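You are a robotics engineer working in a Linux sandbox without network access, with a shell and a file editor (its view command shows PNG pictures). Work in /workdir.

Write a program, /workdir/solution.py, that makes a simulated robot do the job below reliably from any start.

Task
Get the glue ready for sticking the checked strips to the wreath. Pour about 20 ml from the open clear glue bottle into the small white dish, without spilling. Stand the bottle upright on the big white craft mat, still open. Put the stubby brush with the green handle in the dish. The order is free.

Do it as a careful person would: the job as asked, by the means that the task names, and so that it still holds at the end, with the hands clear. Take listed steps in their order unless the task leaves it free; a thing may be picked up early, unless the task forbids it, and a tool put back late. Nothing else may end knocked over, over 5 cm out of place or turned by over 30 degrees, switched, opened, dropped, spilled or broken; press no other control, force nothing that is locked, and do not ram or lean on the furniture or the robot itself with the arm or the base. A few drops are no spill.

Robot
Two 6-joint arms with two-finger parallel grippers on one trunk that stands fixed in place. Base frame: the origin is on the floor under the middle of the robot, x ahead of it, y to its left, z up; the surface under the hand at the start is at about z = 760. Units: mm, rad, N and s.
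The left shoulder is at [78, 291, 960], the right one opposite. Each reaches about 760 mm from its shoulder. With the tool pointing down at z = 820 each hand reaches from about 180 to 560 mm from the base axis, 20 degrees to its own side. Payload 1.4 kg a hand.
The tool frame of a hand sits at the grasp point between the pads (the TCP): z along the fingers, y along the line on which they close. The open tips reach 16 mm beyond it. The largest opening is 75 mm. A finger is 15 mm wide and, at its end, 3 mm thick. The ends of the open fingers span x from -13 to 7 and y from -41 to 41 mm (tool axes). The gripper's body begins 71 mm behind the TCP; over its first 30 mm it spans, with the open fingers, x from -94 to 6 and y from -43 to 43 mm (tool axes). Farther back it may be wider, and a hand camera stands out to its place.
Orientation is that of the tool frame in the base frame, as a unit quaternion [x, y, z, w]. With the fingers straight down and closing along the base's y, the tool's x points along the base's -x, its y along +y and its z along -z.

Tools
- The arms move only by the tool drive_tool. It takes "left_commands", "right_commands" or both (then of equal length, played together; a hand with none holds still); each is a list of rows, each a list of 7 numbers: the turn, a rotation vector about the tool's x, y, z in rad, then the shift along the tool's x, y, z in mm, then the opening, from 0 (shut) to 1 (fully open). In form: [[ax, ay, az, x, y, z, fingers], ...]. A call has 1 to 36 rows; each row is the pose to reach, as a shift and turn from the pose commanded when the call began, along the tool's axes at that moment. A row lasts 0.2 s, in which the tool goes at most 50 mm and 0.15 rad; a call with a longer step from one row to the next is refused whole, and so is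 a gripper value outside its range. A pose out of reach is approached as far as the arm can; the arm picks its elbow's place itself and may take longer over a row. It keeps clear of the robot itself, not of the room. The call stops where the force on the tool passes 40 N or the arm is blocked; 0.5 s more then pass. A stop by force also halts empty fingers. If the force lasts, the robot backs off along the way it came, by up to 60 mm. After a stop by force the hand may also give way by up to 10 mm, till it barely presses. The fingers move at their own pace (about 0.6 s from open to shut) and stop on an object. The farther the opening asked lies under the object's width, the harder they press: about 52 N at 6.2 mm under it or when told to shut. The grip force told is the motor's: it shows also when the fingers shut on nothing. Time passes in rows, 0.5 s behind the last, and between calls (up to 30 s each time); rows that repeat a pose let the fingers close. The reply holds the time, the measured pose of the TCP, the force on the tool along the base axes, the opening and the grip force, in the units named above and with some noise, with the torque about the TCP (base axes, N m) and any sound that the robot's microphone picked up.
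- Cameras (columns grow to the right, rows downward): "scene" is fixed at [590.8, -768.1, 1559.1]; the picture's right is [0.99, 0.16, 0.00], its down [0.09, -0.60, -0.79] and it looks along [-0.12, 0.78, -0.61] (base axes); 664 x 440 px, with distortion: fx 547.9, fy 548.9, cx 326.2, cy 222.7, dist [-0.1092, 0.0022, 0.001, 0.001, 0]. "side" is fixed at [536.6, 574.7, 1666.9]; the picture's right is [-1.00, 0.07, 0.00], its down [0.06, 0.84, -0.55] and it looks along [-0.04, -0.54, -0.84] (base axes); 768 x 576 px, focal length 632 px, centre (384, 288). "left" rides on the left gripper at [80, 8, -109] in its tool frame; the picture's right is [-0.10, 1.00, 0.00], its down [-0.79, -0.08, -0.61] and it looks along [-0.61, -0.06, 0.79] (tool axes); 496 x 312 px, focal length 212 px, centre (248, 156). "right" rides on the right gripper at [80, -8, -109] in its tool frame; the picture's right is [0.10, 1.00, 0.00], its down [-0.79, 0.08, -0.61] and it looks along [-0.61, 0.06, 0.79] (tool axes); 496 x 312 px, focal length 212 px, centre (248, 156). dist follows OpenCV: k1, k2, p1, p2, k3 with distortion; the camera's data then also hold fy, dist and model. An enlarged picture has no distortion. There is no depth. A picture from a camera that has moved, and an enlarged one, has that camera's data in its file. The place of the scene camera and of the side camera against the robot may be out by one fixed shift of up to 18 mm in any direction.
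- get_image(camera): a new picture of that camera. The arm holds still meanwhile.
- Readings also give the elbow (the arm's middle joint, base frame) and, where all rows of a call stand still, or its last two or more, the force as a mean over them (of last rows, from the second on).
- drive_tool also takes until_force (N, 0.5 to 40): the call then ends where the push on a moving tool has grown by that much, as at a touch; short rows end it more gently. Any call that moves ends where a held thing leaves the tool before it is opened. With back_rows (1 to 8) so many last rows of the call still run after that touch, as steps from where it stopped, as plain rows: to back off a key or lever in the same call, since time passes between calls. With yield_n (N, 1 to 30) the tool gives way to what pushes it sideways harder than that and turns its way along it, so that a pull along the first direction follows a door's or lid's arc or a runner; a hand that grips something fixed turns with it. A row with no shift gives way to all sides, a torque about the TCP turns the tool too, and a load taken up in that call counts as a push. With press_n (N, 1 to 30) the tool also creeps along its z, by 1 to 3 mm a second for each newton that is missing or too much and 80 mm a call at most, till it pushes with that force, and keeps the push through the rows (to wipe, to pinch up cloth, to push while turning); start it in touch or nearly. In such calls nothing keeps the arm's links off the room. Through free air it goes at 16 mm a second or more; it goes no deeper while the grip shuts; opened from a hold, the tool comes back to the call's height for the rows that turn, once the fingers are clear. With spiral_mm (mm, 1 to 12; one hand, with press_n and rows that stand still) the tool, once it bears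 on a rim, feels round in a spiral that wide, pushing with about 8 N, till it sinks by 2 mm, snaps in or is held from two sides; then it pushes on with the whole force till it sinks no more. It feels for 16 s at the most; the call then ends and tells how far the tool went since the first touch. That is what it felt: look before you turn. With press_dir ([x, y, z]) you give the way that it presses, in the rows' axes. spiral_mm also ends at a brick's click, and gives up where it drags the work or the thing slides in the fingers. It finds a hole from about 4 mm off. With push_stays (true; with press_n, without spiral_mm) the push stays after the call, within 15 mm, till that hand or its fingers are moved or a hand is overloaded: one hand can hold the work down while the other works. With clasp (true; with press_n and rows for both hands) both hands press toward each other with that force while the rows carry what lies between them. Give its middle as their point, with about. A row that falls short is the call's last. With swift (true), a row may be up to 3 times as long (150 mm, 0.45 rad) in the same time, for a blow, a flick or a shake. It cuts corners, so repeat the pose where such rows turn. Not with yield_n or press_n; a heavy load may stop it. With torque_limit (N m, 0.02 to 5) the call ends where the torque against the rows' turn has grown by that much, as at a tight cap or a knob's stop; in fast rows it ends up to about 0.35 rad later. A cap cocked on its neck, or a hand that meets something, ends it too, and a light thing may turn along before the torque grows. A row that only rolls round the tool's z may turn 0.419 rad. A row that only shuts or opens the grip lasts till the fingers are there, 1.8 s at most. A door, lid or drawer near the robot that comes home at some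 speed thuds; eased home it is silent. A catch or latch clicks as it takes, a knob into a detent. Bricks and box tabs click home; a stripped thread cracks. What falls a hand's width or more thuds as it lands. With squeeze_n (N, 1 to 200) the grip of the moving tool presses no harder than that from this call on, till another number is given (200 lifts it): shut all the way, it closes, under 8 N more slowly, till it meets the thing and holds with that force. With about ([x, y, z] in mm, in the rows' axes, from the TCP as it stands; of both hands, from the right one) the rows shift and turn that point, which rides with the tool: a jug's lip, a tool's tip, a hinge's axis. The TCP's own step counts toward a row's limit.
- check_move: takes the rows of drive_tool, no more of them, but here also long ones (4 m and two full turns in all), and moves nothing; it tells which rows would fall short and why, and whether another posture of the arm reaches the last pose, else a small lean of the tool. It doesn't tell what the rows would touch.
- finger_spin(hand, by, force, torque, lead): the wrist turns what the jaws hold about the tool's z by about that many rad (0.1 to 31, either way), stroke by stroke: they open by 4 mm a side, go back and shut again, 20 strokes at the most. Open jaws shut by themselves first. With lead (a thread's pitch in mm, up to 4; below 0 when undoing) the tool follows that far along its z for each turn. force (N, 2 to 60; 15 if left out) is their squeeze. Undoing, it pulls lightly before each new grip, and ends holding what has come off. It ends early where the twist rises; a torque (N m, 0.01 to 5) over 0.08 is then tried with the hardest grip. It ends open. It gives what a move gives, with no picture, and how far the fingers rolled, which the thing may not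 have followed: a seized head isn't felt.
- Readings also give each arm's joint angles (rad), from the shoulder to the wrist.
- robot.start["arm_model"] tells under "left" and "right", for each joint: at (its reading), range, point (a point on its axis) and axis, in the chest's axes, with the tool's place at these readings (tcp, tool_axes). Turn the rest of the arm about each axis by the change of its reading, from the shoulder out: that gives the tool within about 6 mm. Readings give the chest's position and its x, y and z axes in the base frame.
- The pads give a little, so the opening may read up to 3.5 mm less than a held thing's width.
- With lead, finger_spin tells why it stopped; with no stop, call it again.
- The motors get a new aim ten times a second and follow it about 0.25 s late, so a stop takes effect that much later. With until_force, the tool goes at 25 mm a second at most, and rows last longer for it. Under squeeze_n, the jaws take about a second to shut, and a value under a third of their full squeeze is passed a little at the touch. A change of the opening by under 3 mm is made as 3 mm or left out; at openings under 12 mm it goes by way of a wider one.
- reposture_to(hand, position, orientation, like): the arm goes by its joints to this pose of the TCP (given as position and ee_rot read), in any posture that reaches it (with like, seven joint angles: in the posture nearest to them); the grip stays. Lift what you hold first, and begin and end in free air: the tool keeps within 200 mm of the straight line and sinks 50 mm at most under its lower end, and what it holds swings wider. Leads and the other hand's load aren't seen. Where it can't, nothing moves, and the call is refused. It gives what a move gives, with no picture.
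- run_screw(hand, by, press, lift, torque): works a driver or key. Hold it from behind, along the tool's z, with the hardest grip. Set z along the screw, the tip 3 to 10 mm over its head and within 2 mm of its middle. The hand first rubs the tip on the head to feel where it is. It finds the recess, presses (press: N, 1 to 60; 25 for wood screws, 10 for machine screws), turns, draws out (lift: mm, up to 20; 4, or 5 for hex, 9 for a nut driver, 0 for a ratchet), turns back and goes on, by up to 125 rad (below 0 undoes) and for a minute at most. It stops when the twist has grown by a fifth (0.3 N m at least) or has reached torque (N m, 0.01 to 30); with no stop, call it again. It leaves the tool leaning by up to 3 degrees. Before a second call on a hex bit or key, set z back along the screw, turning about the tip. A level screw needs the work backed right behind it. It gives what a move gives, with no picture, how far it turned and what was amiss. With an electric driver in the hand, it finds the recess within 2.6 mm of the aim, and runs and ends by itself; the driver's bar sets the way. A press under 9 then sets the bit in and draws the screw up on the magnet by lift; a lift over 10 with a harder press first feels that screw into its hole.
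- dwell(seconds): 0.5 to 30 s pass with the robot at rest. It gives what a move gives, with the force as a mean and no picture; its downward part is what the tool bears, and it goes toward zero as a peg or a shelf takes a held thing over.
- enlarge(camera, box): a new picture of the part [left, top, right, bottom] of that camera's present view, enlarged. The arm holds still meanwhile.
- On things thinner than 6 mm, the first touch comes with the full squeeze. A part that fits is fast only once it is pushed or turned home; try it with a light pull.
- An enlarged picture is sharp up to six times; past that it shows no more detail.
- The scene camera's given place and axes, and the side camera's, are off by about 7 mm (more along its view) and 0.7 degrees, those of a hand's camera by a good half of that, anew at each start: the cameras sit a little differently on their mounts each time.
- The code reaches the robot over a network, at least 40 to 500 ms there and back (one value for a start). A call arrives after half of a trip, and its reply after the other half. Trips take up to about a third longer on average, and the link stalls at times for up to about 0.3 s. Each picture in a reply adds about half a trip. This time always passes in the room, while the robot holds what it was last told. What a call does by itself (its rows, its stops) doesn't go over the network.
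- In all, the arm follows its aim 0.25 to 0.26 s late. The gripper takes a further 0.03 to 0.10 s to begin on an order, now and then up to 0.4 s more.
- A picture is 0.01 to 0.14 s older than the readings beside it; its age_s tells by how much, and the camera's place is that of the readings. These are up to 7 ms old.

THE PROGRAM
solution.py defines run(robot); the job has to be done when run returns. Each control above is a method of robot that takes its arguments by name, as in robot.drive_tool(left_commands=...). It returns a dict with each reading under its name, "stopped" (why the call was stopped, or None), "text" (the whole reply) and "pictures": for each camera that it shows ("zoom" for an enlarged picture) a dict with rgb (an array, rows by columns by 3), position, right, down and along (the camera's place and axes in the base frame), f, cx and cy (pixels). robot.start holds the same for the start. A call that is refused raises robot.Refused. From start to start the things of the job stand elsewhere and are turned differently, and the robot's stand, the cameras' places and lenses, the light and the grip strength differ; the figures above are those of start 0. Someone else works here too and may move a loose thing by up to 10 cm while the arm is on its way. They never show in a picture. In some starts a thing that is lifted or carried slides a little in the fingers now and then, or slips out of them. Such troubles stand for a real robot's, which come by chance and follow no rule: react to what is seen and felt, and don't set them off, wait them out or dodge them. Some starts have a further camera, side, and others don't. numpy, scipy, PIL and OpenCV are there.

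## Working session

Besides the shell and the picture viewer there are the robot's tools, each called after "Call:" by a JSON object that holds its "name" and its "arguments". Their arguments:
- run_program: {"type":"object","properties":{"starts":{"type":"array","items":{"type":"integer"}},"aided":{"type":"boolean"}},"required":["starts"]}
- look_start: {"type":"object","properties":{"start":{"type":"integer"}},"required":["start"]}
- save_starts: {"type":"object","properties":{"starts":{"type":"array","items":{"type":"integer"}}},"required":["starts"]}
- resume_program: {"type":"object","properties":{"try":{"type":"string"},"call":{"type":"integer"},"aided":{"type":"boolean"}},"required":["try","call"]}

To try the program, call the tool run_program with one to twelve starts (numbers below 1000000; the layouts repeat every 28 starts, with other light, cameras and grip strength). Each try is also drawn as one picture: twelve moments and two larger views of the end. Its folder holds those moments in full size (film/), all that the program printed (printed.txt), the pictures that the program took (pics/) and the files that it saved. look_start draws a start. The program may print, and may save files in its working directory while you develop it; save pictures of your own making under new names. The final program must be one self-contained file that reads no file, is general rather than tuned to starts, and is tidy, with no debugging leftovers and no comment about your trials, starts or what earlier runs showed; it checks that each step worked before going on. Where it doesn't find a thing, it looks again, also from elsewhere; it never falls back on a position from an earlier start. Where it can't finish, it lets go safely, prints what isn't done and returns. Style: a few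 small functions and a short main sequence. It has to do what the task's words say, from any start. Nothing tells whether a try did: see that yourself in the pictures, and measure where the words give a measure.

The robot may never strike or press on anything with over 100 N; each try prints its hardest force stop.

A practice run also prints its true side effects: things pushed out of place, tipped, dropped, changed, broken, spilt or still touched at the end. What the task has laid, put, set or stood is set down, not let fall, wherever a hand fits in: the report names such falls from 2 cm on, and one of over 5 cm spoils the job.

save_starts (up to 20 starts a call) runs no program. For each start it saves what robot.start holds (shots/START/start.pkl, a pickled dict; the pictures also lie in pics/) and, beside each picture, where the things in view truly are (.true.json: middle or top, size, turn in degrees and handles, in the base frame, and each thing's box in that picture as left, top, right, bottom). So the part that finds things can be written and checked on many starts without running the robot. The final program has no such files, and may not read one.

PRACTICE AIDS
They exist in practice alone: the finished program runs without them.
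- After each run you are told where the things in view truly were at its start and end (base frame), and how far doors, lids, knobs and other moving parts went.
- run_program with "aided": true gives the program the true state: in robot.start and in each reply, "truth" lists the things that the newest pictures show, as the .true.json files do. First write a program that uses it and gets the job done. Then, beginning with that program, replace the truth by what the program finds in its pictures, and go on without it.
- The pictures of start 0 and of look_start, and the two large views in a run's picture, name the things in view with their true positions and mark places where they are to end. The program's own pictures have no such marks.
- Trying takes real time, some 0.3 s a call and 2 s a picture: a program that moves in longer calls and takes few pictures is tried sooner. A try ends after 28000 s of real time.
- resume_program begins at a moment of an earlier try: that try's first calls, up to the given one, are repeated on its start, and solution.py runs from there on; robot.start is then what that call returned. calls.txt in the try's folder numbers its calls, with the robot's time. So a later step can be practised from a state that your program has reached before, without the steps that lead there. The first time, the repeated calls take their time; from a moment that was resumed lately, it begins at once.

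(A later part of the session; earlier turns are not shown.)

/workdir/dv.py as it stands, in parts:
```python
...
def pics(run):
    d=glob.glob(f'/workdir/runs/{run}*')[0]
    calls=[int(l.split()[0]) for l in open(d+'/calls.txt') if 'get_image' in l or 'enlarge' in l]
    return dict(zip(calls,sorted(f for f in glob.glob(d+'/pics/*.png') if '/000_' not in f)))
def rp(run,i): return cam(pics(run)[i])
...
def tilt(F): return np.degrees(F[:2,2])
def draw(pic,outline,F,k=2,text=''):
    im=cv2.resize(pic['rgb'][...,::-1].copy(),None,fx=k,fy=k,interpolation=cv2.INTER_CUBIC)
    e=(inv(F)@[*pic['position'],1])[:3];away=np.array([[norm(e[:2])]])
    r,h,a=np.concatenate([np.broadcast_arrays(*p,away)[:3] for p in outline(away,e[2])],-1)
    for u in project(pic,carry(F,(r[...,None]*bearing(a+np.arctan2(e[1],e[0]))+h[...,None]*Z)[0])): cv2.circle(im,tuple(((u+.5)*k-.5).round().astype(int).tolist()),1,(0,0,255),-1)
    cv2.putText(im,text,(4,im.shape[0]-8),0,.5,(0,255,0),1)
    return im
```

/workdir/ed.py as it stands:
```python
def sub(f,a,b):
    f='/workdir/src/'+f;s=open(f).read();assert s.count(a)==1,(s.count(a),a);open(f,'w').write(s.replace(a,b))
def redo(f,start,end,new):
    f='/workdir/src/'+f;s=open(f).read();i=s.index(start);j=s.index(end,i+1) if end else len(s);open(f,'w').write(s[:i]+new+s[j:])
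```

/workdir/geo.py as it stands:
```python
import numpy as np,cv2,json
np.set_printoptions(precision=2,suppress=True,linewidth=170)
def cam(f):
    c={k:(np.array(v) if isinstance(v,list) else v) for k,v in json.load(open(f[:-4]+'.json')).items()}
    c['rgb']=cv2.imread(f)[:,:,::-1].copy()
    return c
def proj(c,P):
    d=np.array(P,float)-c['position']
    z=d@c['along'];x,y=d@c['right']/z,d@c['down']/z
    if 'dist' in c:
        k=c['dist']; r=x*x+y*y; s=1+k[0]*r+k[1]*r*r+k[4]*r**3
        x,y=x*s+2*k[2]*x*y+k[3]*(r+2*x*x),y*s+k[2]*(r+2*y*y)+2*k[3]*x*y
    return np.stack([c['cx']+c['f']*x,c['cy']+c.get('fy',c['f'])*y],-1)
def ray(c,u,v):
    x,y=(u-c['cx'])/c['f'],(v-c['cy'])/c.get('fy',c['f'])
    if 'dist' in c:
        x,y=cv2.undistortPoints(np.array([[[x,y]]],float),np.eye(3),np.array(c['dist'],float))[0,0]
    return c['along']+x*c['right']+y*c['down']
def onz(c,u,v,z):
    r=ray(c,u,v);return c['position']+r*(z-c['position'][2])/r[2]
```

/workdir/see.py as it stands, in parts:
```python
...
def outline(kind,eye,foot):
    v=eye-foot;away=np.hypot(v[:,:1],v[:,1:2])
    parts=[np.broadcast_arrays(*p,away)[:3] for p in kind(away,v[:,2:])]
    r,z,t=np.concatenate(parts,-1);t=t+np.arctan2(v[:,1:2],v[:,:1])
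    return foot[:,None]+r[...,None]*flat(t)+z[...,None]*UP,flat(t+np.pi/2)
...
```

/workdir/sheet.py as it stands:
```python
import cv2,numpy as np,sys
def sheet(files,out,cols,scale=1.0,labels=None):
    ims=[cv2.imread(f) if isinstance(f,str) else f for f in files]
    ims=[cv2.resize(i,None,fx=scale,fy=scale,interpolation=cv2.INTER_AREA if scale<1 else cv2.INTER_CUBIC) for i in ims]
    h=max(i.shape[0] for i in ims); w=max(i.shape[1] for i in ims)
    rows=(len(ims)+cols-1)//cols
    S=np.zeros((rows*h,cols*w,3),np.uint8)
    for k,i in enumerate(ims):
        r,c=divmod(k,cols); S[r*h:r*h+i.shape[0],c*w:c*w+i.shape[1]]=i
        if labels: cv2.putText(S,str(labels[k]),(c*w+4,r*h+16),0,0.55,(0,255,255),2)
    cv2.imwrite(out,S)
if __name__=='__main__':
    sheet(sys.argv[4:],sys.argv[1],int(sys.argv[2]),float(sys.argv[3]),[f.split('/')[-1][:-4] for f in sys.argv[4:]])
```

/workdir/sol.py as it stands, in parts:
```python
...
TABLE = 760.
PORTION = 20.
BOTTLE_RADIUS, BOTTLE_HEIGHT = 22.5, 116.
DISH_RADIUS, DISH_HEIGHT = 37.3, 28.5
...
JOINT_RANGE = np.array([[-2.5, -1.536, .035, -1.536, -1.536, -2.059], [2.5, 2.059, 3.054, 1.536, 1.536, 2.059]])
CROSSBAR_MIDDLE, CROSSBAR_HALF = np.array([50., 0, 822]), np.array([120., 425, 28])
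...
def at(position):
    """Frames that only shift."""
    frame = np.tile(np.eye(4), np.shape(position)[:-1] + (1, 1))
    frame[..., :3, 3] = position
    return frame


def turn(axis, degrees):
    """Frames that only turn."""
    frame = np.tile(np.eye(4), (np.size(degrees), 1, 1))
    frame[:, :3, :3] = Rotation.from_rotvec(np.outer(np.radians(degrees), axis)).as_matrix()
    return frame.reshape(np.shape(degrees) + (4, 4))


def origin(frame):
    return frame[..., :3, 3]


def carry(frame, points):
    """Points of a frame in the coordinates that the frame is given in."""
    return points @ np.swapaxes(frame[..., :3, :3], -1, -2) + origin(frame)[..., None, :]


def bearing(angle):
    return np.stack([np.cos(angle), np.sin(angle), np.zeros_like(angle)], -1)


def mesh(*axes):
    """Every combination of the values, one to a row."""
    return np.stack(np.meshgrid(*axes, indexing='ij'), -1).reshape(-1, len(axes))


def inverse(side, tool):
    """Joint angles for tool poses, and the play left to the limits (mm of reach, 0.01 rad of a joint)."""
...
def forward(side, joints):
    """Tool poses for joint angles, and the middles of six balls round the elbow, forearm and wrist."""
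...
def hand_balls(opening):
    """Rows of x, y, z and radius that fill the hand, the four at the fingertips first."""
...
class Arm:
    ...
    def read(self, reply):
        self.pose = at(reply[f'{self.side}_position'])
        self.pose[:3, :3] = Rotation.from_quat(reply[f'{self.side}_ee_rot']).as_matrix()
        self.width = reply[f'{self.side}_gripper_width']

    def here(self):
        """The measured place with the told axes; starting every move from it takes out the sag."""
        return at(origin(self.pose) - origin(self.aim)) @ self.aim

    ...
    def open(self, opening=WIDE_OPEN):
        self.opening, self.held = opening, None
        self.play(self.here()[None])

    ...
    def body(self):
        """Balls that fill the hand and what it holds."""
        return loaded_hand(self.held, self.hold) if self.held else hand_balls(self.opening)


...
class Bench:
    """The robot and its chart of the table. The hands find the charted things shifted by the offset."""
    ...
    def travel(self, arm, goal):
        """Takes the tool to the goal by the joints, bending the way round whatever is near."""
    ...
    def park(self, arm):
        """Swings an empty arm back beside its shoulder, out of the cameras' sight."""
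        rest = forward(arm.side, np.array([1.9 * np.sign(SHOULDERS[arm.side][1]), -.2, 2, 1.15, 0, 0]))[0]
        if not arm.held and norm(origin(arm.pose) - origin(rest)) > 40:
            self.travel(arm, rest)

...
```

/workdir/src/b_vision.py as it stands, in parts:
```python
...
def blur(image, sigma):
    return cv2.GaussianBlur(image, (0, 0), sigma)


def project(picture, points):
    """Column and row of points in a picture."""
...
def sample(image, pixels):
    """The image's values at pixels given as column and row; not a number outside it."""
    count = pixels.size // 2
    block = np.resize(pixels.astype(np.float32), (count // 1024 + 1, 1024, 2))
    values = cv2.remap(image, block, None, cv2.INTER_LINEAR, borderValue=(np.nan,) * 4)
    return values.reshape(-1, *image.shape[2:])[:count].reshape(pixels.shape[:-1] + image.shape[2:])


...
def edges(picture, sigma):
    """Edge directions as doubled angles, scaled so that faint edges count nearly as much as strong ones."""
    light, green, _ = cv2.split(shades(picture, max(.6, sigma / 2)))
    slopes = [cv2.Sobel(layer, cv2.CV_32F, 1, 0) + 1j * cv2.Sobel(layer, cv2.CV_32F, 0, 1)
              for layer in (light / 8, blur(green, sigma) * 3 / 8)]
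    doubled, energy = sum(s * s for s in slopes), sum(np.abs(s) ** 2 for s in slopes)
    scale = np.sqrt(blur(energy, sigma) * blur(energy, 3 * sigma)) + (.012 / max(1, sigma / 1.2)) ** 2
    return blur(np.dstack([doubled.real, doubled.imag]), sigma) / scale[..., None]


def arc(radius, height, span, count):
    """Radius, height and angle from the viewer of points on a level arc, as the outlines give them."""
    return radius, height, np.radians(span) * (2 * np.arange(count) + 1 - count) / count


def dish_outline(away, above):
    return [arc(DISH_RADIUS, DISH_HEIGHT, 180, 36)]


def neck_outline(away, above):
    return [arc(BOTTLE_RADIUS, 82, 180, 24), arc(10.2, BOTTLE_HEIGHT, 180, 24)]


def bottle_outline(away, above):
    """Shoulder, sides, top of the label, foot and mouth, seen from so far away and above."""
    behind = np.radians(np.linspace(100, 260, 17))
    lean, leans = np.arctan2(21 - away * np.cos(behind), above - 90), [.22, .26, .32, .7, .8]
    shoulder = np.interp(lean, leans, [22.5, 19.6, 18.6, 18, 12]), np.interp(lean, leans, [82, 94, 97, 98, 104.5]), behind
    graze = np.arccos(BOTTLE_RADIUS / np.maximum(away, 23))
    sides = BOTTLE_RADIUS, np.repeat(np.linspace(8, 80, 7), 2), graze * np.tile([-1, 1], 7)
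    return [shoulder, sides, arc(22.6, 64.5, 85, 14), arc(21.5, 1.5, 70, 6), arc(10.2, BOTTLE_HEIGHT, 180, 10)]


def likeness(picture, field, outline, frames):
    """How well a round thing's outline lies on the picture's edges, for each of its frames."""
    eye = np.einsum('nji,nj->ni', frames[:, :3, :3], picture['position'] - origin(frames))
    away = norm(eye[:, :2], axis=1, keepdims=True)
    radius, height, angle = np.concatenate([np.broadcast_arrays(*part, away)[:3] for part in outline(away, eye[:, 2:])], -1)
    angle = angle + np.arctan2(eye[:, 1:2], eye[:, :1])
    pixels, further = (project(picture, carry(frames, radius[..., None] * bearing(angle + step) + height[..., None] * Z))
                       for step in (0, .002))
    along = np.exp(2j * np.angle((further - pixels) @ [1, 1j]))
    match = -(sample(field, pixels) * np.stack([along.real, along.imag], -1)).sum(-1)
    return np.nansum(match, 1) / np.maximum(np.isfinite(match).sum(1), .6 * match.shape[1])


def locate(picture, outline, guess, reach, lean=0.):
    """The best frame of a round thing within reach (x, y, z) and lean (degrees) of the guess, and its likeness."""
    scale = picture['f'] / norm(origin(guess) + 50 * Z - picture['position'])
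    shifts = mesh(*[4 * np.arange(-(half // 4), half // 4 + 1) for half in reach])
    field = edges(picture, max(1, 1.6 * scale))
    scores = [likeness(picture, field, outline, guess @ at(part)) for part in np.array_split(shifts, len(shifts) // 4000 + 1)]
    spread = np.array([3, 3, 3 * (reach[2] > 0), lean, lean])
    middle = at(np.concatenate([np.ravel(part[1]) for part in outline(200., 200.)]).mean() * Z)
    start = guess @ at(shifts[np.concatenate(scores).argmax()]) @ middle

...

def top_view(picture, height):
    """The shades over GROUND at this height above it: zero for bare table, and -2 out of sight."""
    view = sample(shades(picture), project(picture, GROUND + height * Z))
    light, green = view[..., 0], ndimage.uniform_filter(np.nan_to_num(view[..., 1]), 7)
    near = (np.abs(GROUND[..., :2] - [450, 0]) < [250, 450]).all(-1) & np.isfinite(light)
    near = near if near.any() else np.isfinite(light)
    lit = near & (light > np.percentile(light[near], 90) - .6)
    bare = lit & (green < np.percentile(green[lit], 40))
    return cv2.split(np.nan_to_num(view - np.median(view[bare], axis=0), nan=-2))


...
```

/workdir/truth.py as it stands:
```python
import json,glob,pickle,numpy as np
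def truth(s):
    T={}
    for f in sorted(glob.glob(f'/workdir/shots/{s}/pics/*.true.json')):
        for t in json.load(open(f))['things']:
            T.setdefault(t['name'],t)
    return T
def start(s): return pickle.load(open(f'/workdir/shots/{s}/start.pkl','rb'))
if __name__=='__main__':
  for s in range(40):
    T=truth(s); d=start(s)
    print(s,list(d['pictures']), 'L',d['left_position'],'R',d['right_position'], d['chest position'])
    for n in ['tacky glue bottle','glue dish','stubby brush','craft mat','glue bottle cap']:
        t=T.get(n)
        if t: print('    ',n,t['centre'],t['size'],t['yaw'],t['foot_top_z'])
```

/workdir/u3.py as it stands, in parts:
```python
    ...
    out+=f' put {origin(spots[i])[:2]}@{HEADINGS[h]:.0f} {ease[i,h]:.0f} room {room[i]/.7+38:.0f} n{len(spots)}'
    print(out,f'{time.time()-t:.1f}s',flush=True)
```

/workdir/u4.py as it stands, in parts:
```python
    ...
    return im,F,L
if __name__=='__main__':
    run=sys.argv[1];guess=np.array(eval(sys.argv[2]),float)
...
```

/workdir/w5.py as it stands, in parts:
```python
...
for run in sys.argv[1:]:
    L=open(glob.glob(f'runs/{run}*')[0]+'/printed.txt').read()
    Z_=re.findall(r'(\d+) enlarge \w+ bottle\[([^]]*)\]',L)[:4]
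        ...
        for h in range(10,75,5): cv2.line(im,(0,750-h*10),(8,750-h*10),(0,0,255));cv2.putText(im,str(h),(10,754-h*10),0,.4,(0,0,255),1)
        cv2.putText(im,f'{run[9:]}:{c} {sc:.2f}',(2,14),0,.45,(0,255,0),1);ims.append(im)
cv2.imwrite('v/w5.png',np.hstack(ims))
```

View /workdir/v/w2.png

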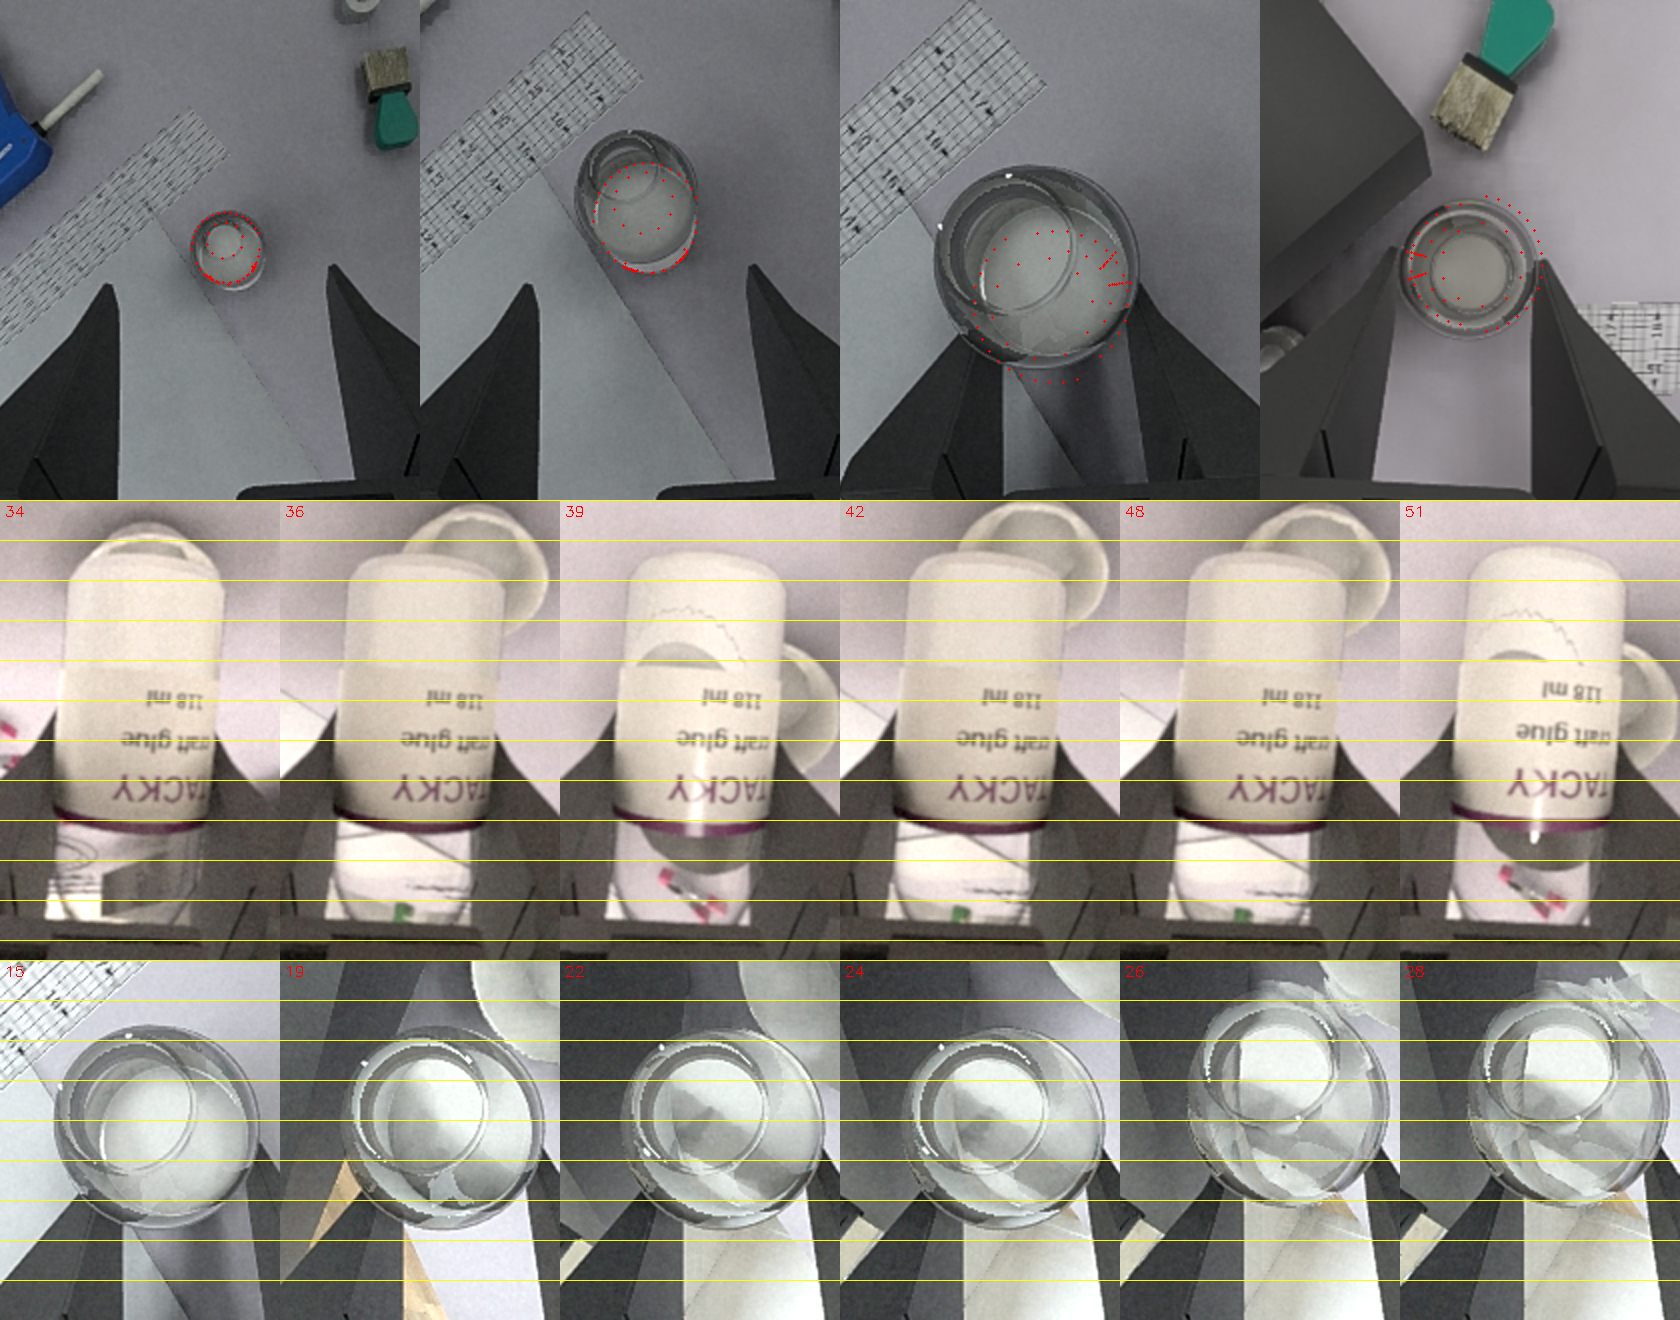

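```bash
cd /workdir && cp -r src src_v1 && cat > e1.py <<'EOF'
from ed import *
redo('b_vision.py','def dish_outline','def top_view','''def dish_outline(away, above):
    return [arc(DISH_RADIUS, DISH_HEIGHT, 180, 36)]


def bottle_outline(away, above):
    """Shoulder, sides, label, foot and mouth, seen from so far away and above; from overhead, shoulder and mouth."""
    if np.median(away / above) < .25 and above.min() > 0:
        return [arc(BOTTLE_RADIUS, 82, 180, 28), arc(10.2, BOTTLE_HEIGHT, 180, 28)]
    behind = np.radians(np.linspace(100, 260, 17))
    lean, leans = np.arctan2(21 - away * np.cos(behind), above - 90), [.22, .26, .32, .7, .8]
    shoulder = np.interp(lean, leans, [22.5, 19.6, 18.6, 18, 12]), np.interp(lean, leans, [82, 94, 97, 98, 104.5]), behind
    graze = np.arccos(BOTTLE_RADIUS / np.maximum(away, 23))
    sides = BOTTLE_RADIUS, np.repeat(np.linspace(8, 80, 7), 2), graze * np.tile([-1, 1], 7)
    return [shoulder, sides, arc(22.6, 64.5, 85, 14), arc(21.5, 1.5, 70, 6), arc(10.2, BOTTLE_HEIGHT, 180, 10)]


def likeness(picture, field, outline, frames):
    """How well a round thing's outline lies on the picture's edges, for each of its frames."""
    eye = np.einsum('nji,nj->ni', frames[:, :3, :3], picture['position'] - origin(frames))
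    away = norm(eye[:, :2], axis=1, keepdims=True)
    radius, height, angle = np.concatenate([np.broadcast_arrays(*part, away)[:3] for part in outline(away, eye[:, 2:])], -1)
    angle = angle + np.arctan2(eye[:, 1:2], eye[:, :1])
    pixels, further = (project(picture, carry(frames, radius[..., None] * bearing(angle + step) + height[..., None] * Z))
                       for step in (0, .002))
    along = np.exp(2j * np.angle((further - pixels) @ [1, 1j]))
    match = -(sample(field, pixels) * np.stack([along.real, along.imag], -1)).sum(-1)
    return np.nansum(match, 1) / np.maximum(np.isfinite(match).sum(1), .6 * match.shape[1])


def locate(picture, outline, guess, reach, lean=0.):
    """The best frame of a round thing within reach (x, y, z) and lean (degrees) of the guess, and its likeness."""
    middle = at(np.concatenate([np.ravel(part[1]) for part in outline(*np.full((2, 1, 1), 200.))]).mean() * Z)
    scale = picture['f'] / norm(origin(guess @ middle) - picture['position'])
    limits, random = np.r_[reach, lean, lean] + 1e-9, np.random.default_rng(0)

    def frames(steps):
        frame = at(steps[:, :3])
        frame[:, :3, :3] = Rotation.from_rotvec(np.c_[steps[:, 3:], 0 * steps[:, 0]], degrees=True).as_matrix()
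        return guess @ middle @ frame @ inv(middle)

    def scores(steps, field):
        parts = np.array_split(steps.reshape(-1, 5), steps.size // 20000 + 1)
        fits = np.concatenate([likeness(picture, field, outline, frames(part)) for part in parts])
        return fits.reshape(steps.shape[:-1]) - (steps / limits) ** 2 @ [0, 0, .15, .05, .05]

    pitch = 4 if max(reach) > 30 else 2
    axes = [step * np.arange(-(half // step), half // step + 1) for half, step in zip(reach, (pitch, pitch, 4))]
    steps = mesh(*axes, [0.], [0.])
    coarse = scores(steps, edges(picture, max(1, .4 * pitch * scale))).reshape([len(axis) for axis in axes])
    best = steps[np.argsort(-np.where(coarse == ndimage.maximum_filter(coarse, 3), coarse, coarse - .1), None)[:24]]
    for width, count in (1.1, 24), (.7, 8), (.45, 3):
        field = edges(picture, max(1, width * scale))
        for _ in range(6):
            tries = best[:count, None] + random.normal(size=(1000 // count, 5)) * 3 * width * random.random((1000 // count, 1)) ** 2
            tries = np.clip(np.hstack([best[:count, None], tries]), -limits, limits)
            fits = scores(tries, field)
            best = tries[np.arange(count), fits.argmax(1)][np.argsort(-fits.max(1))]
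    return frames(best)[0], fits.max()


''')
EOF
python3 e1.py && cat src/[a-e]_*.py > sol.py && cat > w7.py <<'EOF'
from dv import *
import re,json
def log(run): return open(glob.glob(f'runs/{run}*')[0]+'/printed.txt').read()
def standing(run):
    L=log(run);out=[]
    for m in re.finditer(r'(\d+) get_image (left|right) bottle\[([^]]*)\]/[-\d]+/(\d+)[^\n]*\n   > locate bottle [^\n]*lean\[(?!0\. 0\.)',L):
        out.append((int(m[1]),np.array(m[3].split(),float)))
    return out
if __name__=='__main__':
    ims=[]
    for run in sys.argv[1:]:
        for c,p in standing(run):
            pic=rp(run,c);t=time.time();g=at([p[0]+9,p[1]-7,TABLE+6]);F,sc=locate(pic,bottle_outline,g,(60,60,28),7)
            d=origin(F@at(66*Z))-[p[0],p[1],TABLE+66];print(run,c,f'{sc:.2f}',d,tilt(F),f'{time.time()-t:.1f}s')
            im=draw(pic,bottle_outline,F,2);u=(project(pic,origin(F@at(60*Z)))*2).astype(int);x=np.clip(u[0]-120,0,752);y=np.clip(u[1]-140,0,344)
            im=im[y:y+280,x:x+240].copy();cv2.putText(im,f'{run[4:]} {c} {sc:.2f} z{d[2]:.0f}',(2,14),0,.5,(0,255,0),1);ims.append(im)
    sheet(ims,'v/w7.png',7)
EOF
python3 w7.py 010 011_start9 011_start18 011_start4 011_start3
```

```text
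010 7 0.82 [8.91 7.77 0.99] [0.2  0.14] 0.8s
010 9 0.86 [6.19 6.3  0.56] [-1.92  3.9 ] 0.6s
010 58 0.84 [10.87  9.02  7.33] [ 0.24 -1.12] 0.5s
011_start9 8 0.80 [ -4.48   0.42 -21.9 ] [-0.05  1.16] 0.5s
011_start9 10 0.74 [  1.3   -0.89 -14.23] [-0.42  0.5 ] 0.6s
011_start9 44 0.83 [ 1.27 -6.35 12.06] [1.82 1.58] 0.7s
011_start18 8 0.70 [11.29 11.57 -1.21] [-3.41 -1.72] 0.8s
011_start18 10 0.81 [ 6.49  8.87 -3.14] [1.88 0.34] 0.8s
011_start18 51 0.84 [ 2.03 -1.46  6.07] [3.89 1.08] 0.7s
011_start4 8 0.73 [ 3.25 -5.49 10.18] [ 0.29 -0.72] 0.6s
011_start4 10 0.72 [ 6.25 -6.11  6.58] [0.65 6.23] 0.5s
011_start4 46 0.88 [ 0.47 -1.64 14.46] [2.94 2.08] 0.6s
011_start3 8 0.60 [-18.6   -9.27  -8.22] [-2.4  -1.16] 0.7s
011_start3 10 0.51 [ 24.85 -67.11 -22.  ] [-0.03  0.7 ] 0.9s
011_start3 18 0.64 [-8.93 -4.54 -9.68] [ 0.35 -2.52] 0.8s
011_start3 20 0.46 [ 15.84 -67.13 -11.07] [1.22 0.81] 0.9s
011_start3 68 0.67 [ 9.95  9.6  12.41] [-3.26  0.33] 0.9s
011_start3 106 0.68 [11.95  4.09 -0.37] [-2.7  -2.03] 0.9s
011_start3 108 0.79 [15.3  -0.85 -1.16] [-0.53 -2.87] 0.8s
011_start3 121 0.64 [ 3.06  1.2  -4.79] [-3.37  0.49] 0.9s
```

View /workdir/v/w7.png

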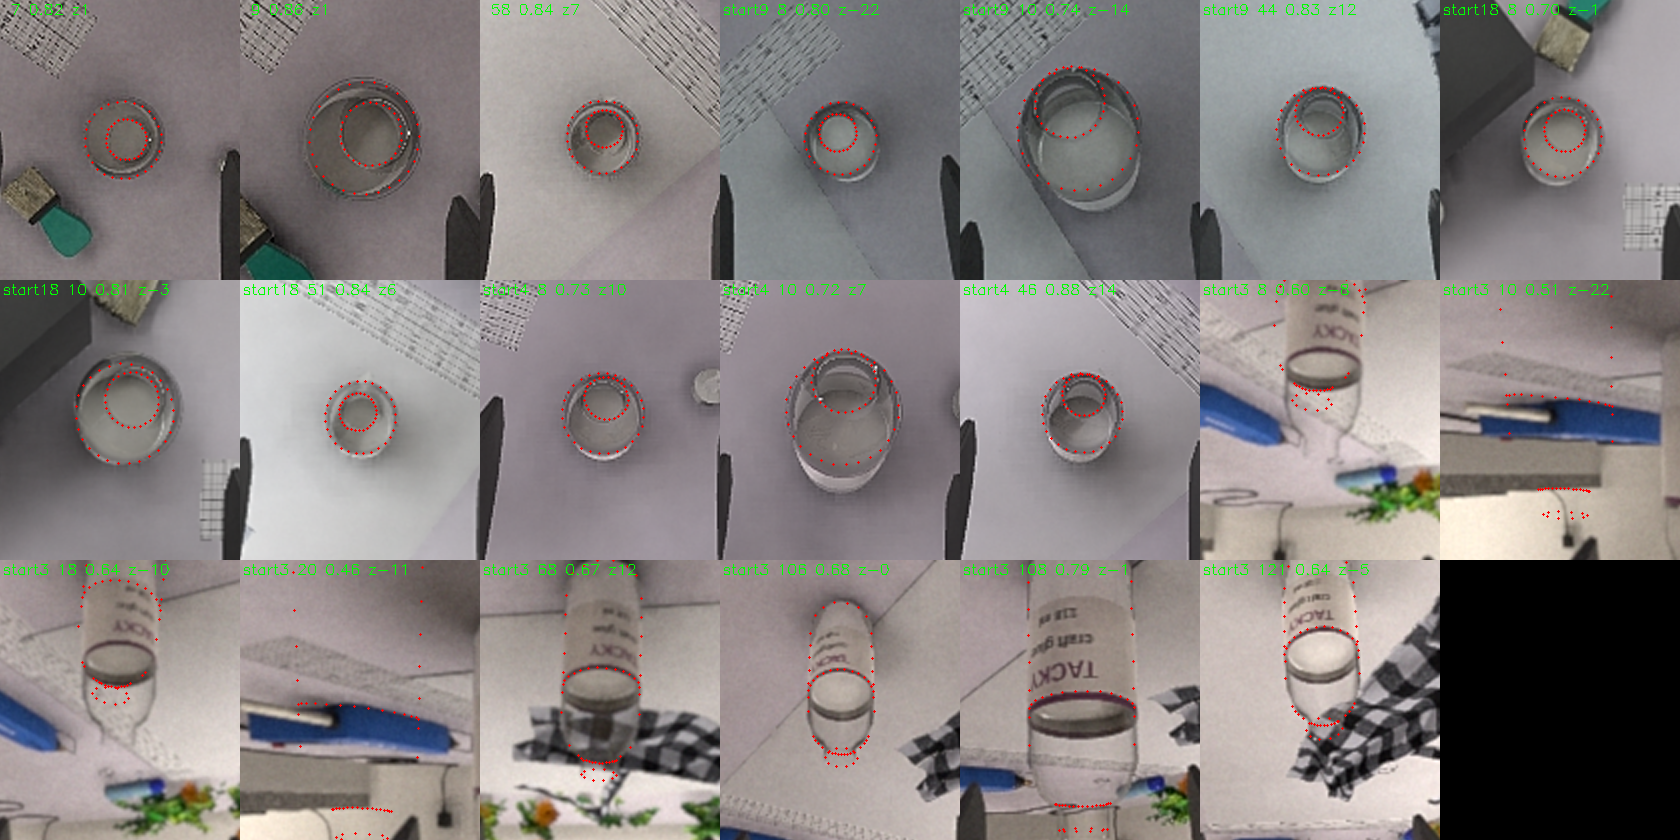

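```bash
cd /workdir && cat > e1.py <<'EOF'
from ed import *
sub('a_geometry.py',"BOTTLE_RADIUS, BOTTLE_HEIGHT = 22.5, 116.","BOTTLE_RADIUS, BOTTLE_HEIGHT, PURPLE_BAND = 22.5, 116., 66.")
sub('b_vision.py','''    """Edge directions as doubled angles, scaled so that faint edges count nearly as much as strong ones."""''','''    """Edge directions as doubled angles, faint edges counting nearly as much as strong ones; and purple lines."""''')
sub('b_vision.py','''    return blur(np.dstack([doubled.real, doubled.imag]), sigma) / scale[..., None]''','''    purple = blur(np.clip((blur(green, 3 * sigma) - green) * 12, -.5, 1), sigma)
    return np.dstack([blur(doubled.real, sigma) / scale, blur(doubled.imag, sigma) / scale, purple])''')
sub('b_vision.py','''    match = -(sample(field, pixels) * np.stack([along.real, along.imag], -1)).sum(-1)''','''    match = (sample(field, pixels) * np.stack([-along.real, -along.imag, 2 * (height == PURPLE_BAND)], -1)).sum(-1)''')
sub('b_vision.py','''        return [arc(BOTTLE_RADIUS, 82, 180, 28), arc(10.2, BOTTLE_HEIGHT, 180, 28)]''','''        return [arc(BOTTLE_RADIUS, 82, 180, 20), arc(BOTTLE_RADIUS, 67, 180, 12), arc(10.2, BOTTLE_HEIGHT, 180, 28)]''')
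sub('b_vision.py','''arc(22.6, 64.5, 85, 14)''','''arc(22.6, PURPLE_BAND, 80, 14)''')
EOF
python3 e1.py && cat src/[a-e]_*.py > sol.py && python3 w7.py 010 011_start9 011_start18 011_start4 011_start3; cat u2.py
```

```text
010 7 0.83 [9.26 7.52 1.95] [-0.11  0.55] 0.9s
010 9 0.84 [6.09 7.01 1.93] [-1.93  3.09] 0.7s
010 58 0.86 [11.2   8.64  7.24] [-0.8  -0.82] 0.8s
011_start9 8 0.80 [ -4.31   0.02 -20.74] [-0.5  2.1] 0.7s
011_start9 10 0.71 [-1.29  3.58 -3.32] [1.56 0.28] 0.7s
011_start9 44 0.80 [ 1.63 -6.34 12.19] [1.53 1.57] 0.6s
011_start18 8 0.71 [5.55 9.06 0.08] [2.17 0.53] 0.7s
011_start18 10 0.82 [ 6.52  8.98 -3.28] [1.78 0.25] 0.7s
011_start18 51 0.82 [ 2.53 -2.12  7.99] [3.2  2.01] 0.7s
011_start4 8 0.74 [ 3.71 -6.29  9.76] [-0.23  0.12] 1.0s
011_start4 10 0.71 [ 5.57 -3.65  6.83] [1.6  3.39] 1.0s
011_start4 46 0.83 [ 0.92 -1.76 14.36] [2.39 2.06] 0.9s
011_start3 8 0.62 [14.34  5.42  6.42] [-0.13  2.68] 1.0s
011_start3 10 0.63 [ 4.32  2.09 13.76] [-2.21  4.36] 1.0s
011_start3 18 0.75 [14.35  7.14  5.27] [0.   2.76] 1.0s
011_start3 20 0.69 [-0.51  1.49 13.01] [-3.76  3.57] 1.0s
011_start3 68 0.75 [ 9.67  8.88 11.89] [-3.6  -0.69] 0.7s
011_start3 106 0.74 [10.24  4.    0.57] [-3.59 -1.81] 0.7s
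011_start3 108 1.06 [15.7  -0.75 -1.35] [-0.34 -2.83] 1.0s
011_start3 121 0.78 [ 3.73  0.77 -5.62] [-3.29  0.44] 1.0s
from dv import *
for camn in sys.argv[1:]:
 for s in range(40):
    c=sp(s,camn);T=truth(s);out=f'{camn} {s:2d}';t=time.time()
    for n,o in(('tacky glue bottle',bottle_outline),('glue dish',dish_outline)):
        F,sc=locate(c,o,at([450,0,TABLE]),(360,560,0));out+=f" {sc:.2f} {(origin(F)[:2]-T[n]['centre'][:2]).round().astype(int)}".ljust(18)
    b,sc=find_brush(c);U=T['stubby brush']
    out+=f" br {sc:.2f} {norm((b@[17.8,0,0,1])[:2]-U['centre'][:2]):3.0f}" if sc else ' no brush   '
    cp=T.get('glue bottle cap');caps=find_caps(c)
    if cp: out+=f" cap {look_up(distance_from(caps),np.array(cp['centre'])):4.0f} {look_up(distance_from(find_clutter(c)),np.array(cp['centre'])):3.0f}"
    m,sc=find_mat(c);M=T['craft mat'];out+=f" mat {sc:.2f} {(origin(m)[:2]-M['centre'][:2]).round()} {(np.degrees(np.arctan2(m[1,0],m[0,0]))-M['yaw']+90)%180-90:.0f} {M['centre'][:2]}"
    print(out,round(time.time()-t,1),flush=True)
```

```bash
cd /workdir && cat > w8.py <<'EOF'
from w7 import *
def tool_of(pic,side):
    s=1 if side=='left' else -1
    R=np.array([[-.1*s,1,0],[-.79,-.08*s,-.61],[-.61,-.06*s,.79]]).T;u,_,v=np.linalg.svd(R);M=at([80,8*s,-109.]);M[:3,:3]=u@v
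    C=at(pic['position']);C[:3,:3]=np.array([pic['right'],pic['down'],pic['along']]).T
    return C@inv(M)
if __name__=='__main__':
  ims=[]
  for run in sys.argv[1:]:
    L=log(run);pitch=int(re.findall(r'plan_bottle \w+ pitch (\d+) camup True',L)[0]);hold=at(66*Z)@turn(Y,90+pitch)@turn(Z,180)
    for k,m in enumerate(re.finditer(r'(\d+) get_image (left|right) [^\n]*\n(   > locate dish[^\n]*\n   > offset[^\n]*\n)?   > locate neck',L)):
        c=int(m[1]);pic=rp(run,c);T=tool_of(pic,m[2]);g=T@inv(hold);t=time.time()
        F,sc=locate(pic,bottle_outline,g,(12,8,28) if k==0 else (8,6,12),7)
        R=inv(T@inv(at(66*Z)@turn(Y,90+pitch)@turn(Z,180)))@F
        if k==0: hold=inv(F)@T
        print(run,c,f'{sc:.2f} mouth',origin(R@at(116*Z)),'lean',tilt(R),f'{time.time()-t:.1f}s')
        if k in(0,1,3,5):
          im=draw(pic,bottle_outline,F,2);u=(project(pic,origin(F@at(100*Z)))*2).astype(int);x=np.clip(u[0]-130,0,732);y=np.clip(u[1]-130,0,364)
          im=im[y:y+260,x:x+260].copy();cv2.putText(im,f'{run[4:]} {c} {sc:.2f}',(2,14),0,.5,(0,255,0),1);ims.append(im)
  sheet(ims,'v/w8.png',8,.85)
EOF
python3 w8.py 010 011_start9 011_start18 011_start4
```

```text
010 14 0.92 mouth [ -2.22   0.81 115.18] lean [-0.21 -0.77] 0.4s
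010 21 0.93 mouth [ -2.49   1.12 115.44] lean [-4.03 -0.88] 0.4s
010 23 0.93 mouth [ -2.4    1.46 116.27] lean [-3.69 -0.56] 0.5s
010 25 0.94 mouth [ -2.39   1.5  116.41] lean [-3.55 -0.57] 0.4s
010 27 0.92 mouth [ -2.43   1.46 116.95] lean [-3.62 -0.72] 0.8s
010 29 0.90 mouth [ -2.43   1.48 116.39] lean [-3.59 -0.59] 0.8s
010 31 0.92 mouth [ -2.49   1.4  116.66] lean [-3.69 -0.75] 0.8s
010 33 0.92 mouth [ -2.49   1.46 116.43] lean [-3.74 -0.62] 0.8s
010 35 0.90 mouth [ -2.54   1.22 116.73] lean [-3.71 -1.04] 0.6s
010 37 0.92 mouth [ -2.71   1.08 115.43] lean [-4.38 -0.95] 0.3s
010 39 0.92 mouth [ -2.65   1.08 116.01] lean [-4.09 -1.09] 0.4s
010 41 0.83 mouth [ -3.75   0.54 116.88] lean [-5.25 -2.24] 0.5s
010 43 0.84 mouth [ -3.76   0.66 116.65] lean [-5.25 -2.15] 0.5s
010 45 0.86 mouth [ -3.61   1.01 117.07] lean [-4.96 -1.58] 0.5s
010 47 0.86 mouth [ -3.85   1.14 116.38] lean [-5.28 -1.26] 0.6s
010 49 0.87 mouth [ -3.21   1.02 116.98] lean [-4.69 -1.4 ] 0.6s
011_start9 15 0.90 mouth [ 10.2    3.31 122.5 ] lean [3.9  3.04] 0.6s
011_start9 22 0.85 mouth [  9.26   0.95 125.07] lean [1.6  5.61] 0.6s
011_start9 24 0.86 mouth [  9.18   0.99 124.74] lean [-1.25  6.48] 0.5s
011_start9 26 0.69 mouth [ 18.05  -0.78 126.66] lean [4.24 5.23] 0.5s
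011_start9 28 0.68 mouth [ 18.14  -0.76 126.92] lean [3.78 5.39] 0.6s
011_start9 30 0.67 mouth [ 17.52  -0.85 129.47] lean [5.84 3.79] 0.6s
011_start9 32 0.67 mouth [ 15.78  -0.94 123.92] lean [2.76 3.22] 0.6s
011_start9 34 0.70 mouth [ 15.94  -1.1  123.55] lean [ 3.74 -0.56] 0.6s
011_start18 17 0.89 mouth [ 9.53  3.67 88.  ] lean [-0.13  0.83] 0.6s
011_start18 25 0.89 mouth [10.07  3.62 88.69] lean [-2.74  1.11] 0.6s
011_start18 27 0.89 mouth [10.07  3.73 88.8 ] lean [-2.83  1.01] 0.6s
011_start18 29 0.88 mouth [10.07  3.96 89.22] lean [-2.87  0.84] 0.6s
011_start18 31 0.85 mouth [10.04  3.37 88.07] lean [-2.55 -1.75] 0.6s
011_start18 33 0.86 mouth [ 9.93  3.84 88.7 ] lean [-3.46  0.58] 0.5s
011_start18 35 0.87 mouth [ 9.98  4.36 88.41] lean [-3.04  0.4 ] 0.5s
011_start18 37 0.90 mouth [10.15  4.13 88.83] lean [-2.9   0.62] 0.6s
011_start18 39 0.84 mouth [10.51  4.23 88.19] lean [-2.47  0.79] 0.6s
011_start18 41 0.84 mouth [ 9.39  3.57 86.47] lean [-4.41  0.04] 0.9s
011_start18 43 0.83 mouth [ 9.3   3.43 86.43] lean [-5.02 -0.26] 0.6s
011_start4 15 1.00 mouth [ -2.96   0.76 112.77] lean [-3.34  1.17] 0.6s
011_start4 21 0.89 mouth [ -2.84   0.22 112.25] lean [-2.84  1.2 ] 0.4s
011_start4 23 0.88 mouth [ -2.76   0.25 112.01] lean [-1.94  1.84] 0.5s
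011_start4 25 0.86 mouth [ -2.94   0.19 112.05] lean [-2.63  1.56] 0.5s
011_start4 27 0.85 mouth [ -2.16  -0.42 109.18] lean [-3.02  0.83] 0.6s
011_start4 29 0.81 mouth [ -2.64  -0.22 111.97] lean [-3.21  1.7 ] 0.5s
011_start4 31 0.77 mouth [ -4.13   0.06 114.24] lean [-4.35  0.82] 0.5s
011_start4 33 0.84 mouth [ -3.77  -0.18 114.53] lean [-3.69  0.39] 0.5s
011_start4 35 0.84 mouth [ -3.8   -0.33 114.59] lean [-3.99  0.56] 0.5s
011_start4 37 0.79 mouth [ -2.33  -0.3  111.55] lean [-3.31  0.99] 0.4s
```

View /workdir/v/w8.png

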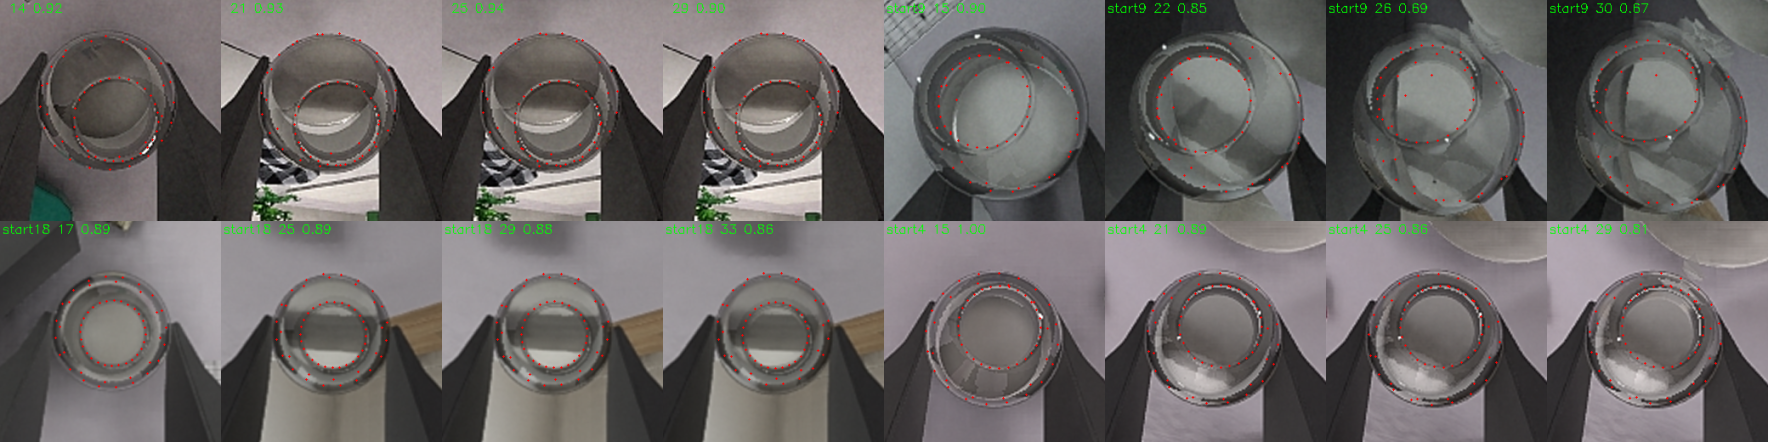

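```bash
cd /workdir && grep -h -o -E "(left|right) hand out of reach.*" runs/*/printed.txt | sed -E 's/[0-9.]+ mm/N mm/g; s/row [0-9]+/row K/g; s/ err .*//' | cut -c1-200 | sort | uniq -c | sort -rn | head; grep -h -o -E "stopped in row.*" runs/00*/printed.txt | sed -E 's/row [0-9]+/row K/g; s/ err .*//' | cut -c1-260 | sort | uniq -c | sort -rn | head -5; grep -E "^ +1[2-6] t" runs/011_start18/printed.txt | cut -c1-260; cat runs/011_start3/pics/000_right.json | head -c 700; python3 - <<'EOF'
from dv import *
s=start(3);print(s['pictures']['right'].keys())
for k in (3,4,5,6):
  s=start(k)
  for side in('left','right'):
    p=s['pictures'][side];T=at(s[side+'_position']);T[:3,:3]=Rotation.from_quat(s[side+'_ee_rot']).as_matrix()
    print(side,(inv(T)@[*p['position'],1])[:3],T[:3,:3].T@p['along'],p['f'],p['rgb'].shape)
EOF
```

```text
      5 right hand out of reach, approached as far as the arm can: row K (row K: joint 4 at its end (1 is at the shoul
      4 right hand out of reach, approached as far as the arm can: row K (row K: the arm would meet the robot's body; 
      3 right hand out of reach, approached as far as the arm can: row K (row K: the arm is stretched; short by N mm
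      2 right hand out of reach, approached as far as the arm can: row K (row K: joint 4 at its end (1 is at the shoulder); short by N mm and 0.0 rad)']
      2 left hand out of reach, approached as far as the arm can: row K (row K: joint 4 at its end (1 is at the should
      1 right hand out of reach, approached as far as the arm can: row K (row K: the arm is stretched; short by N mm stopped in row K (right hand): the force on the tool changed by as much as was asked; the c
      1 right hand out of reach, approached as far as the arm can: row K (row K: the arm is stretched; short by 19.0 m
   12 t32 r  7r [ 147.2 -474.2  860.2] F [-1.5  0.2  2.4] w 75.0 right hand out of reach, approached as far as the arm can: row 5 (row 5: the arm would meet the robot's body;  err [ -8.7 -10.3  22. ] 0.5deg
   13 t33 r  3r [ 147.2 -473.6  859.4] F [-0.6  0.5  1.4] w 75.0 right hand out of reach, approached as far as the arm can: row 1 (row 1: the arm would meet the robot's body;  err [-8.7 -9.7 21.2] 0.5deg
   14 t34 r  3r [ 147.2 -473.6  859.4] F [-0.1  0.2  1.1] w 75.0 right hand out of reach, approached as far as the arm can: row 1 (row 1: the arm would meet the robot's body;  err [-8.7 -9.7 21.2] 0.5deg
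   15 t35 r  3r [ 147.2 -473.6  859.3] F [-0.8  0.7  1.7] w 75.0 right hand out of reach, approached as far as the arm can: row 1 (row 1: the arm would meet the robot's body;  err [-8.7 -9.7 21.1] 0.5deg
   16 t38 r  1r [ 147.7 -473.6  859.5] F [-0.3  0.   1.4] w 44.6 squeeze_n=25 err [0.5 0.  0.2] 0.1deg
{"position": [175.2, -99.7, 1108.5], "right": [-0.1026, 0.9947, 0.0101], "down": [0.787, 0.0749, 0.6123], "along": [0.6083, 0.0708, -0.7905], "f": 211.7, "cx": 248.0, "cy": 156.0, "age_s": 0.114}dict_keys(['position', 'right', 'down', 'along', 'f', 'cx', 'cy', 'age_s', 'rgb'])
left [  80.86    8.92 -109.4 ] [-0.61 -0.06  0.79] 211.7 (312, 496, 3)
right [  81.35   -7.21 -108.6 ] [-0.61  0.06  0.79] 211.7 (312, 496, 3)
left [  78.76    8.08 -109.03] [-0.61 -0.06  0.79] 211.7 (312, 496, 3)
right [  78.82   -7.61 -108.53] [-0.61  0.06  0.79] 211.7 (312, 496, 3)
left [  81.11    7.81 -109.7 ] [-0.61 -0.06  0.79] 211.7 (312, 496, 3)
right [  81.26   -8.09 -108.71] [-0.61  0.06  0.79] 211.7 (312, 496, 3)
left [  81.1     8.24 -109.65] [-0.61 -0.06  0.79] 211.7 (312, 496, 3)
right [  81.18   -8.04 -108.63] [-0.61  0.06  0.79] 211.7 (312, 496, 3)
```

```bash
cd /workdir && grep -l check_move *.py; grep -h -i -E "would|check" runs/00[3-9]*/printed.txt | cut -c1-420 | awk 'NR%7==1' | head -8; ls runs/003_start0 runs/004_start2
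```

```text
exp3.py
{'stopped': None, 'text': 'right hand would fall short: row 1 (row 1: joint 4 at its end (1 is at the shoulder); short by 317.0 mm and 0.0 rad; no clear posture reaches the last pose from here)', 'right hand would fall short': 'row 1 (row 1: joint 4 at its end (1 is at the shoulder); short by 317.0 mm and 0.0 rad; no clear posture reaches the last pose from here)', 'truth': [{'name': 'tacky glue bottle', 'centre': [3
pour [330. -50. 830.] [-1, 0, 0] margins -0.57 -0.79 right hand would fall short: row 6, 7, 8, 9, 10, 11, 12, 13, 14, 15, 16, 17, 18, 19, 20, 21, 22, 23, 24, 25, 26 (row 6: joint 4 at its end (1 is at the shoulder); short by 13.0 mm and 0.157 rad; no clear posture reaches the last pose from here)
runs/003_start0:
calls.txt
film
film.png
pics
printed.txt
solution.py

runs/004_start2:
calls.txt
film
film.png
pics
printed.txt
solution.py
```

```bash
cd /workdir && cat > exp4.py <<'EOF'

import json
def bar_gaps(side,tools,body):
    joints,play=inverse(side,tools)
    c=np.hstack([carry(tools,body[:,:3]),forward(side,joints)[1]]);r=np.r_[body[:,3],34,40,42,34,34,45]
    return norm(np.maximum(np.abs(c-CROSSBAR_MIDDLE)-CROSSBAR_HALF,0),axis=-1)-r,play
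def run(robot):
    b=Bench(robot);arm=b.arms[1];b.park(b.arms[0]);rng=np.random.default_rng(1);out=[]
    for rep,(home,opening) in enumerate((([-.2,.1,2,.8,0,0],50),([-1.,.1,2,.8,0,0],75))):
        arm.opening=opening;b.travel(arm,forward('right',np.array(home))[0])
        q=rng.uniform(JOINT_RANGE[0]+.1,JOINT_RANGE[1]-.1,(600000,6));q[:,0]=rng.uniform(*((-.9,1.4) if rep==0 else (-2,-.5)),len(q));q[:,4]*=.7
        T=forward('right',q)[0];k=(T[:,2,3]>772)&(T[:,2,3]<900)&(T[:,2,2]<-.5)&(T[:,0,3]<330)&(T[:,0,3]>40);T=T[k];q=q[k]
        g,play=bar_gaps('right',T,hand_balls(opening));m=g.min(1);k=(m>-15)&(m<55)&(play>10)&(np.abs(inverse('right',T)[0]-q).max(1)<.01);T=T[k][:450]
        for t in T:
            hi=at(90*Z)@t
            P=np.array([hi,t]) if inverse('right',hi)[1]>5 else t[None]
            steps=inv(arm.here())@P
            rows=np.c_[Rotation.from_matrix(steps[:,:3,:3]).as_rotvec(),origin(steps),[opening/75]*len(P)]
            try: txt=robot.check_move(right_commands=rows.tolist())['text']
            except robot.Refused as e: txt='REFUSED '+str(e)
            out.append((t.tolist(),opening,len(P),txt))
    json.dump(out,open('checks.json','w'));print(len(out),out[-1][1:])
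EOF
cat sol.py exp4.py > solution.py
```

```text
(no output)
```

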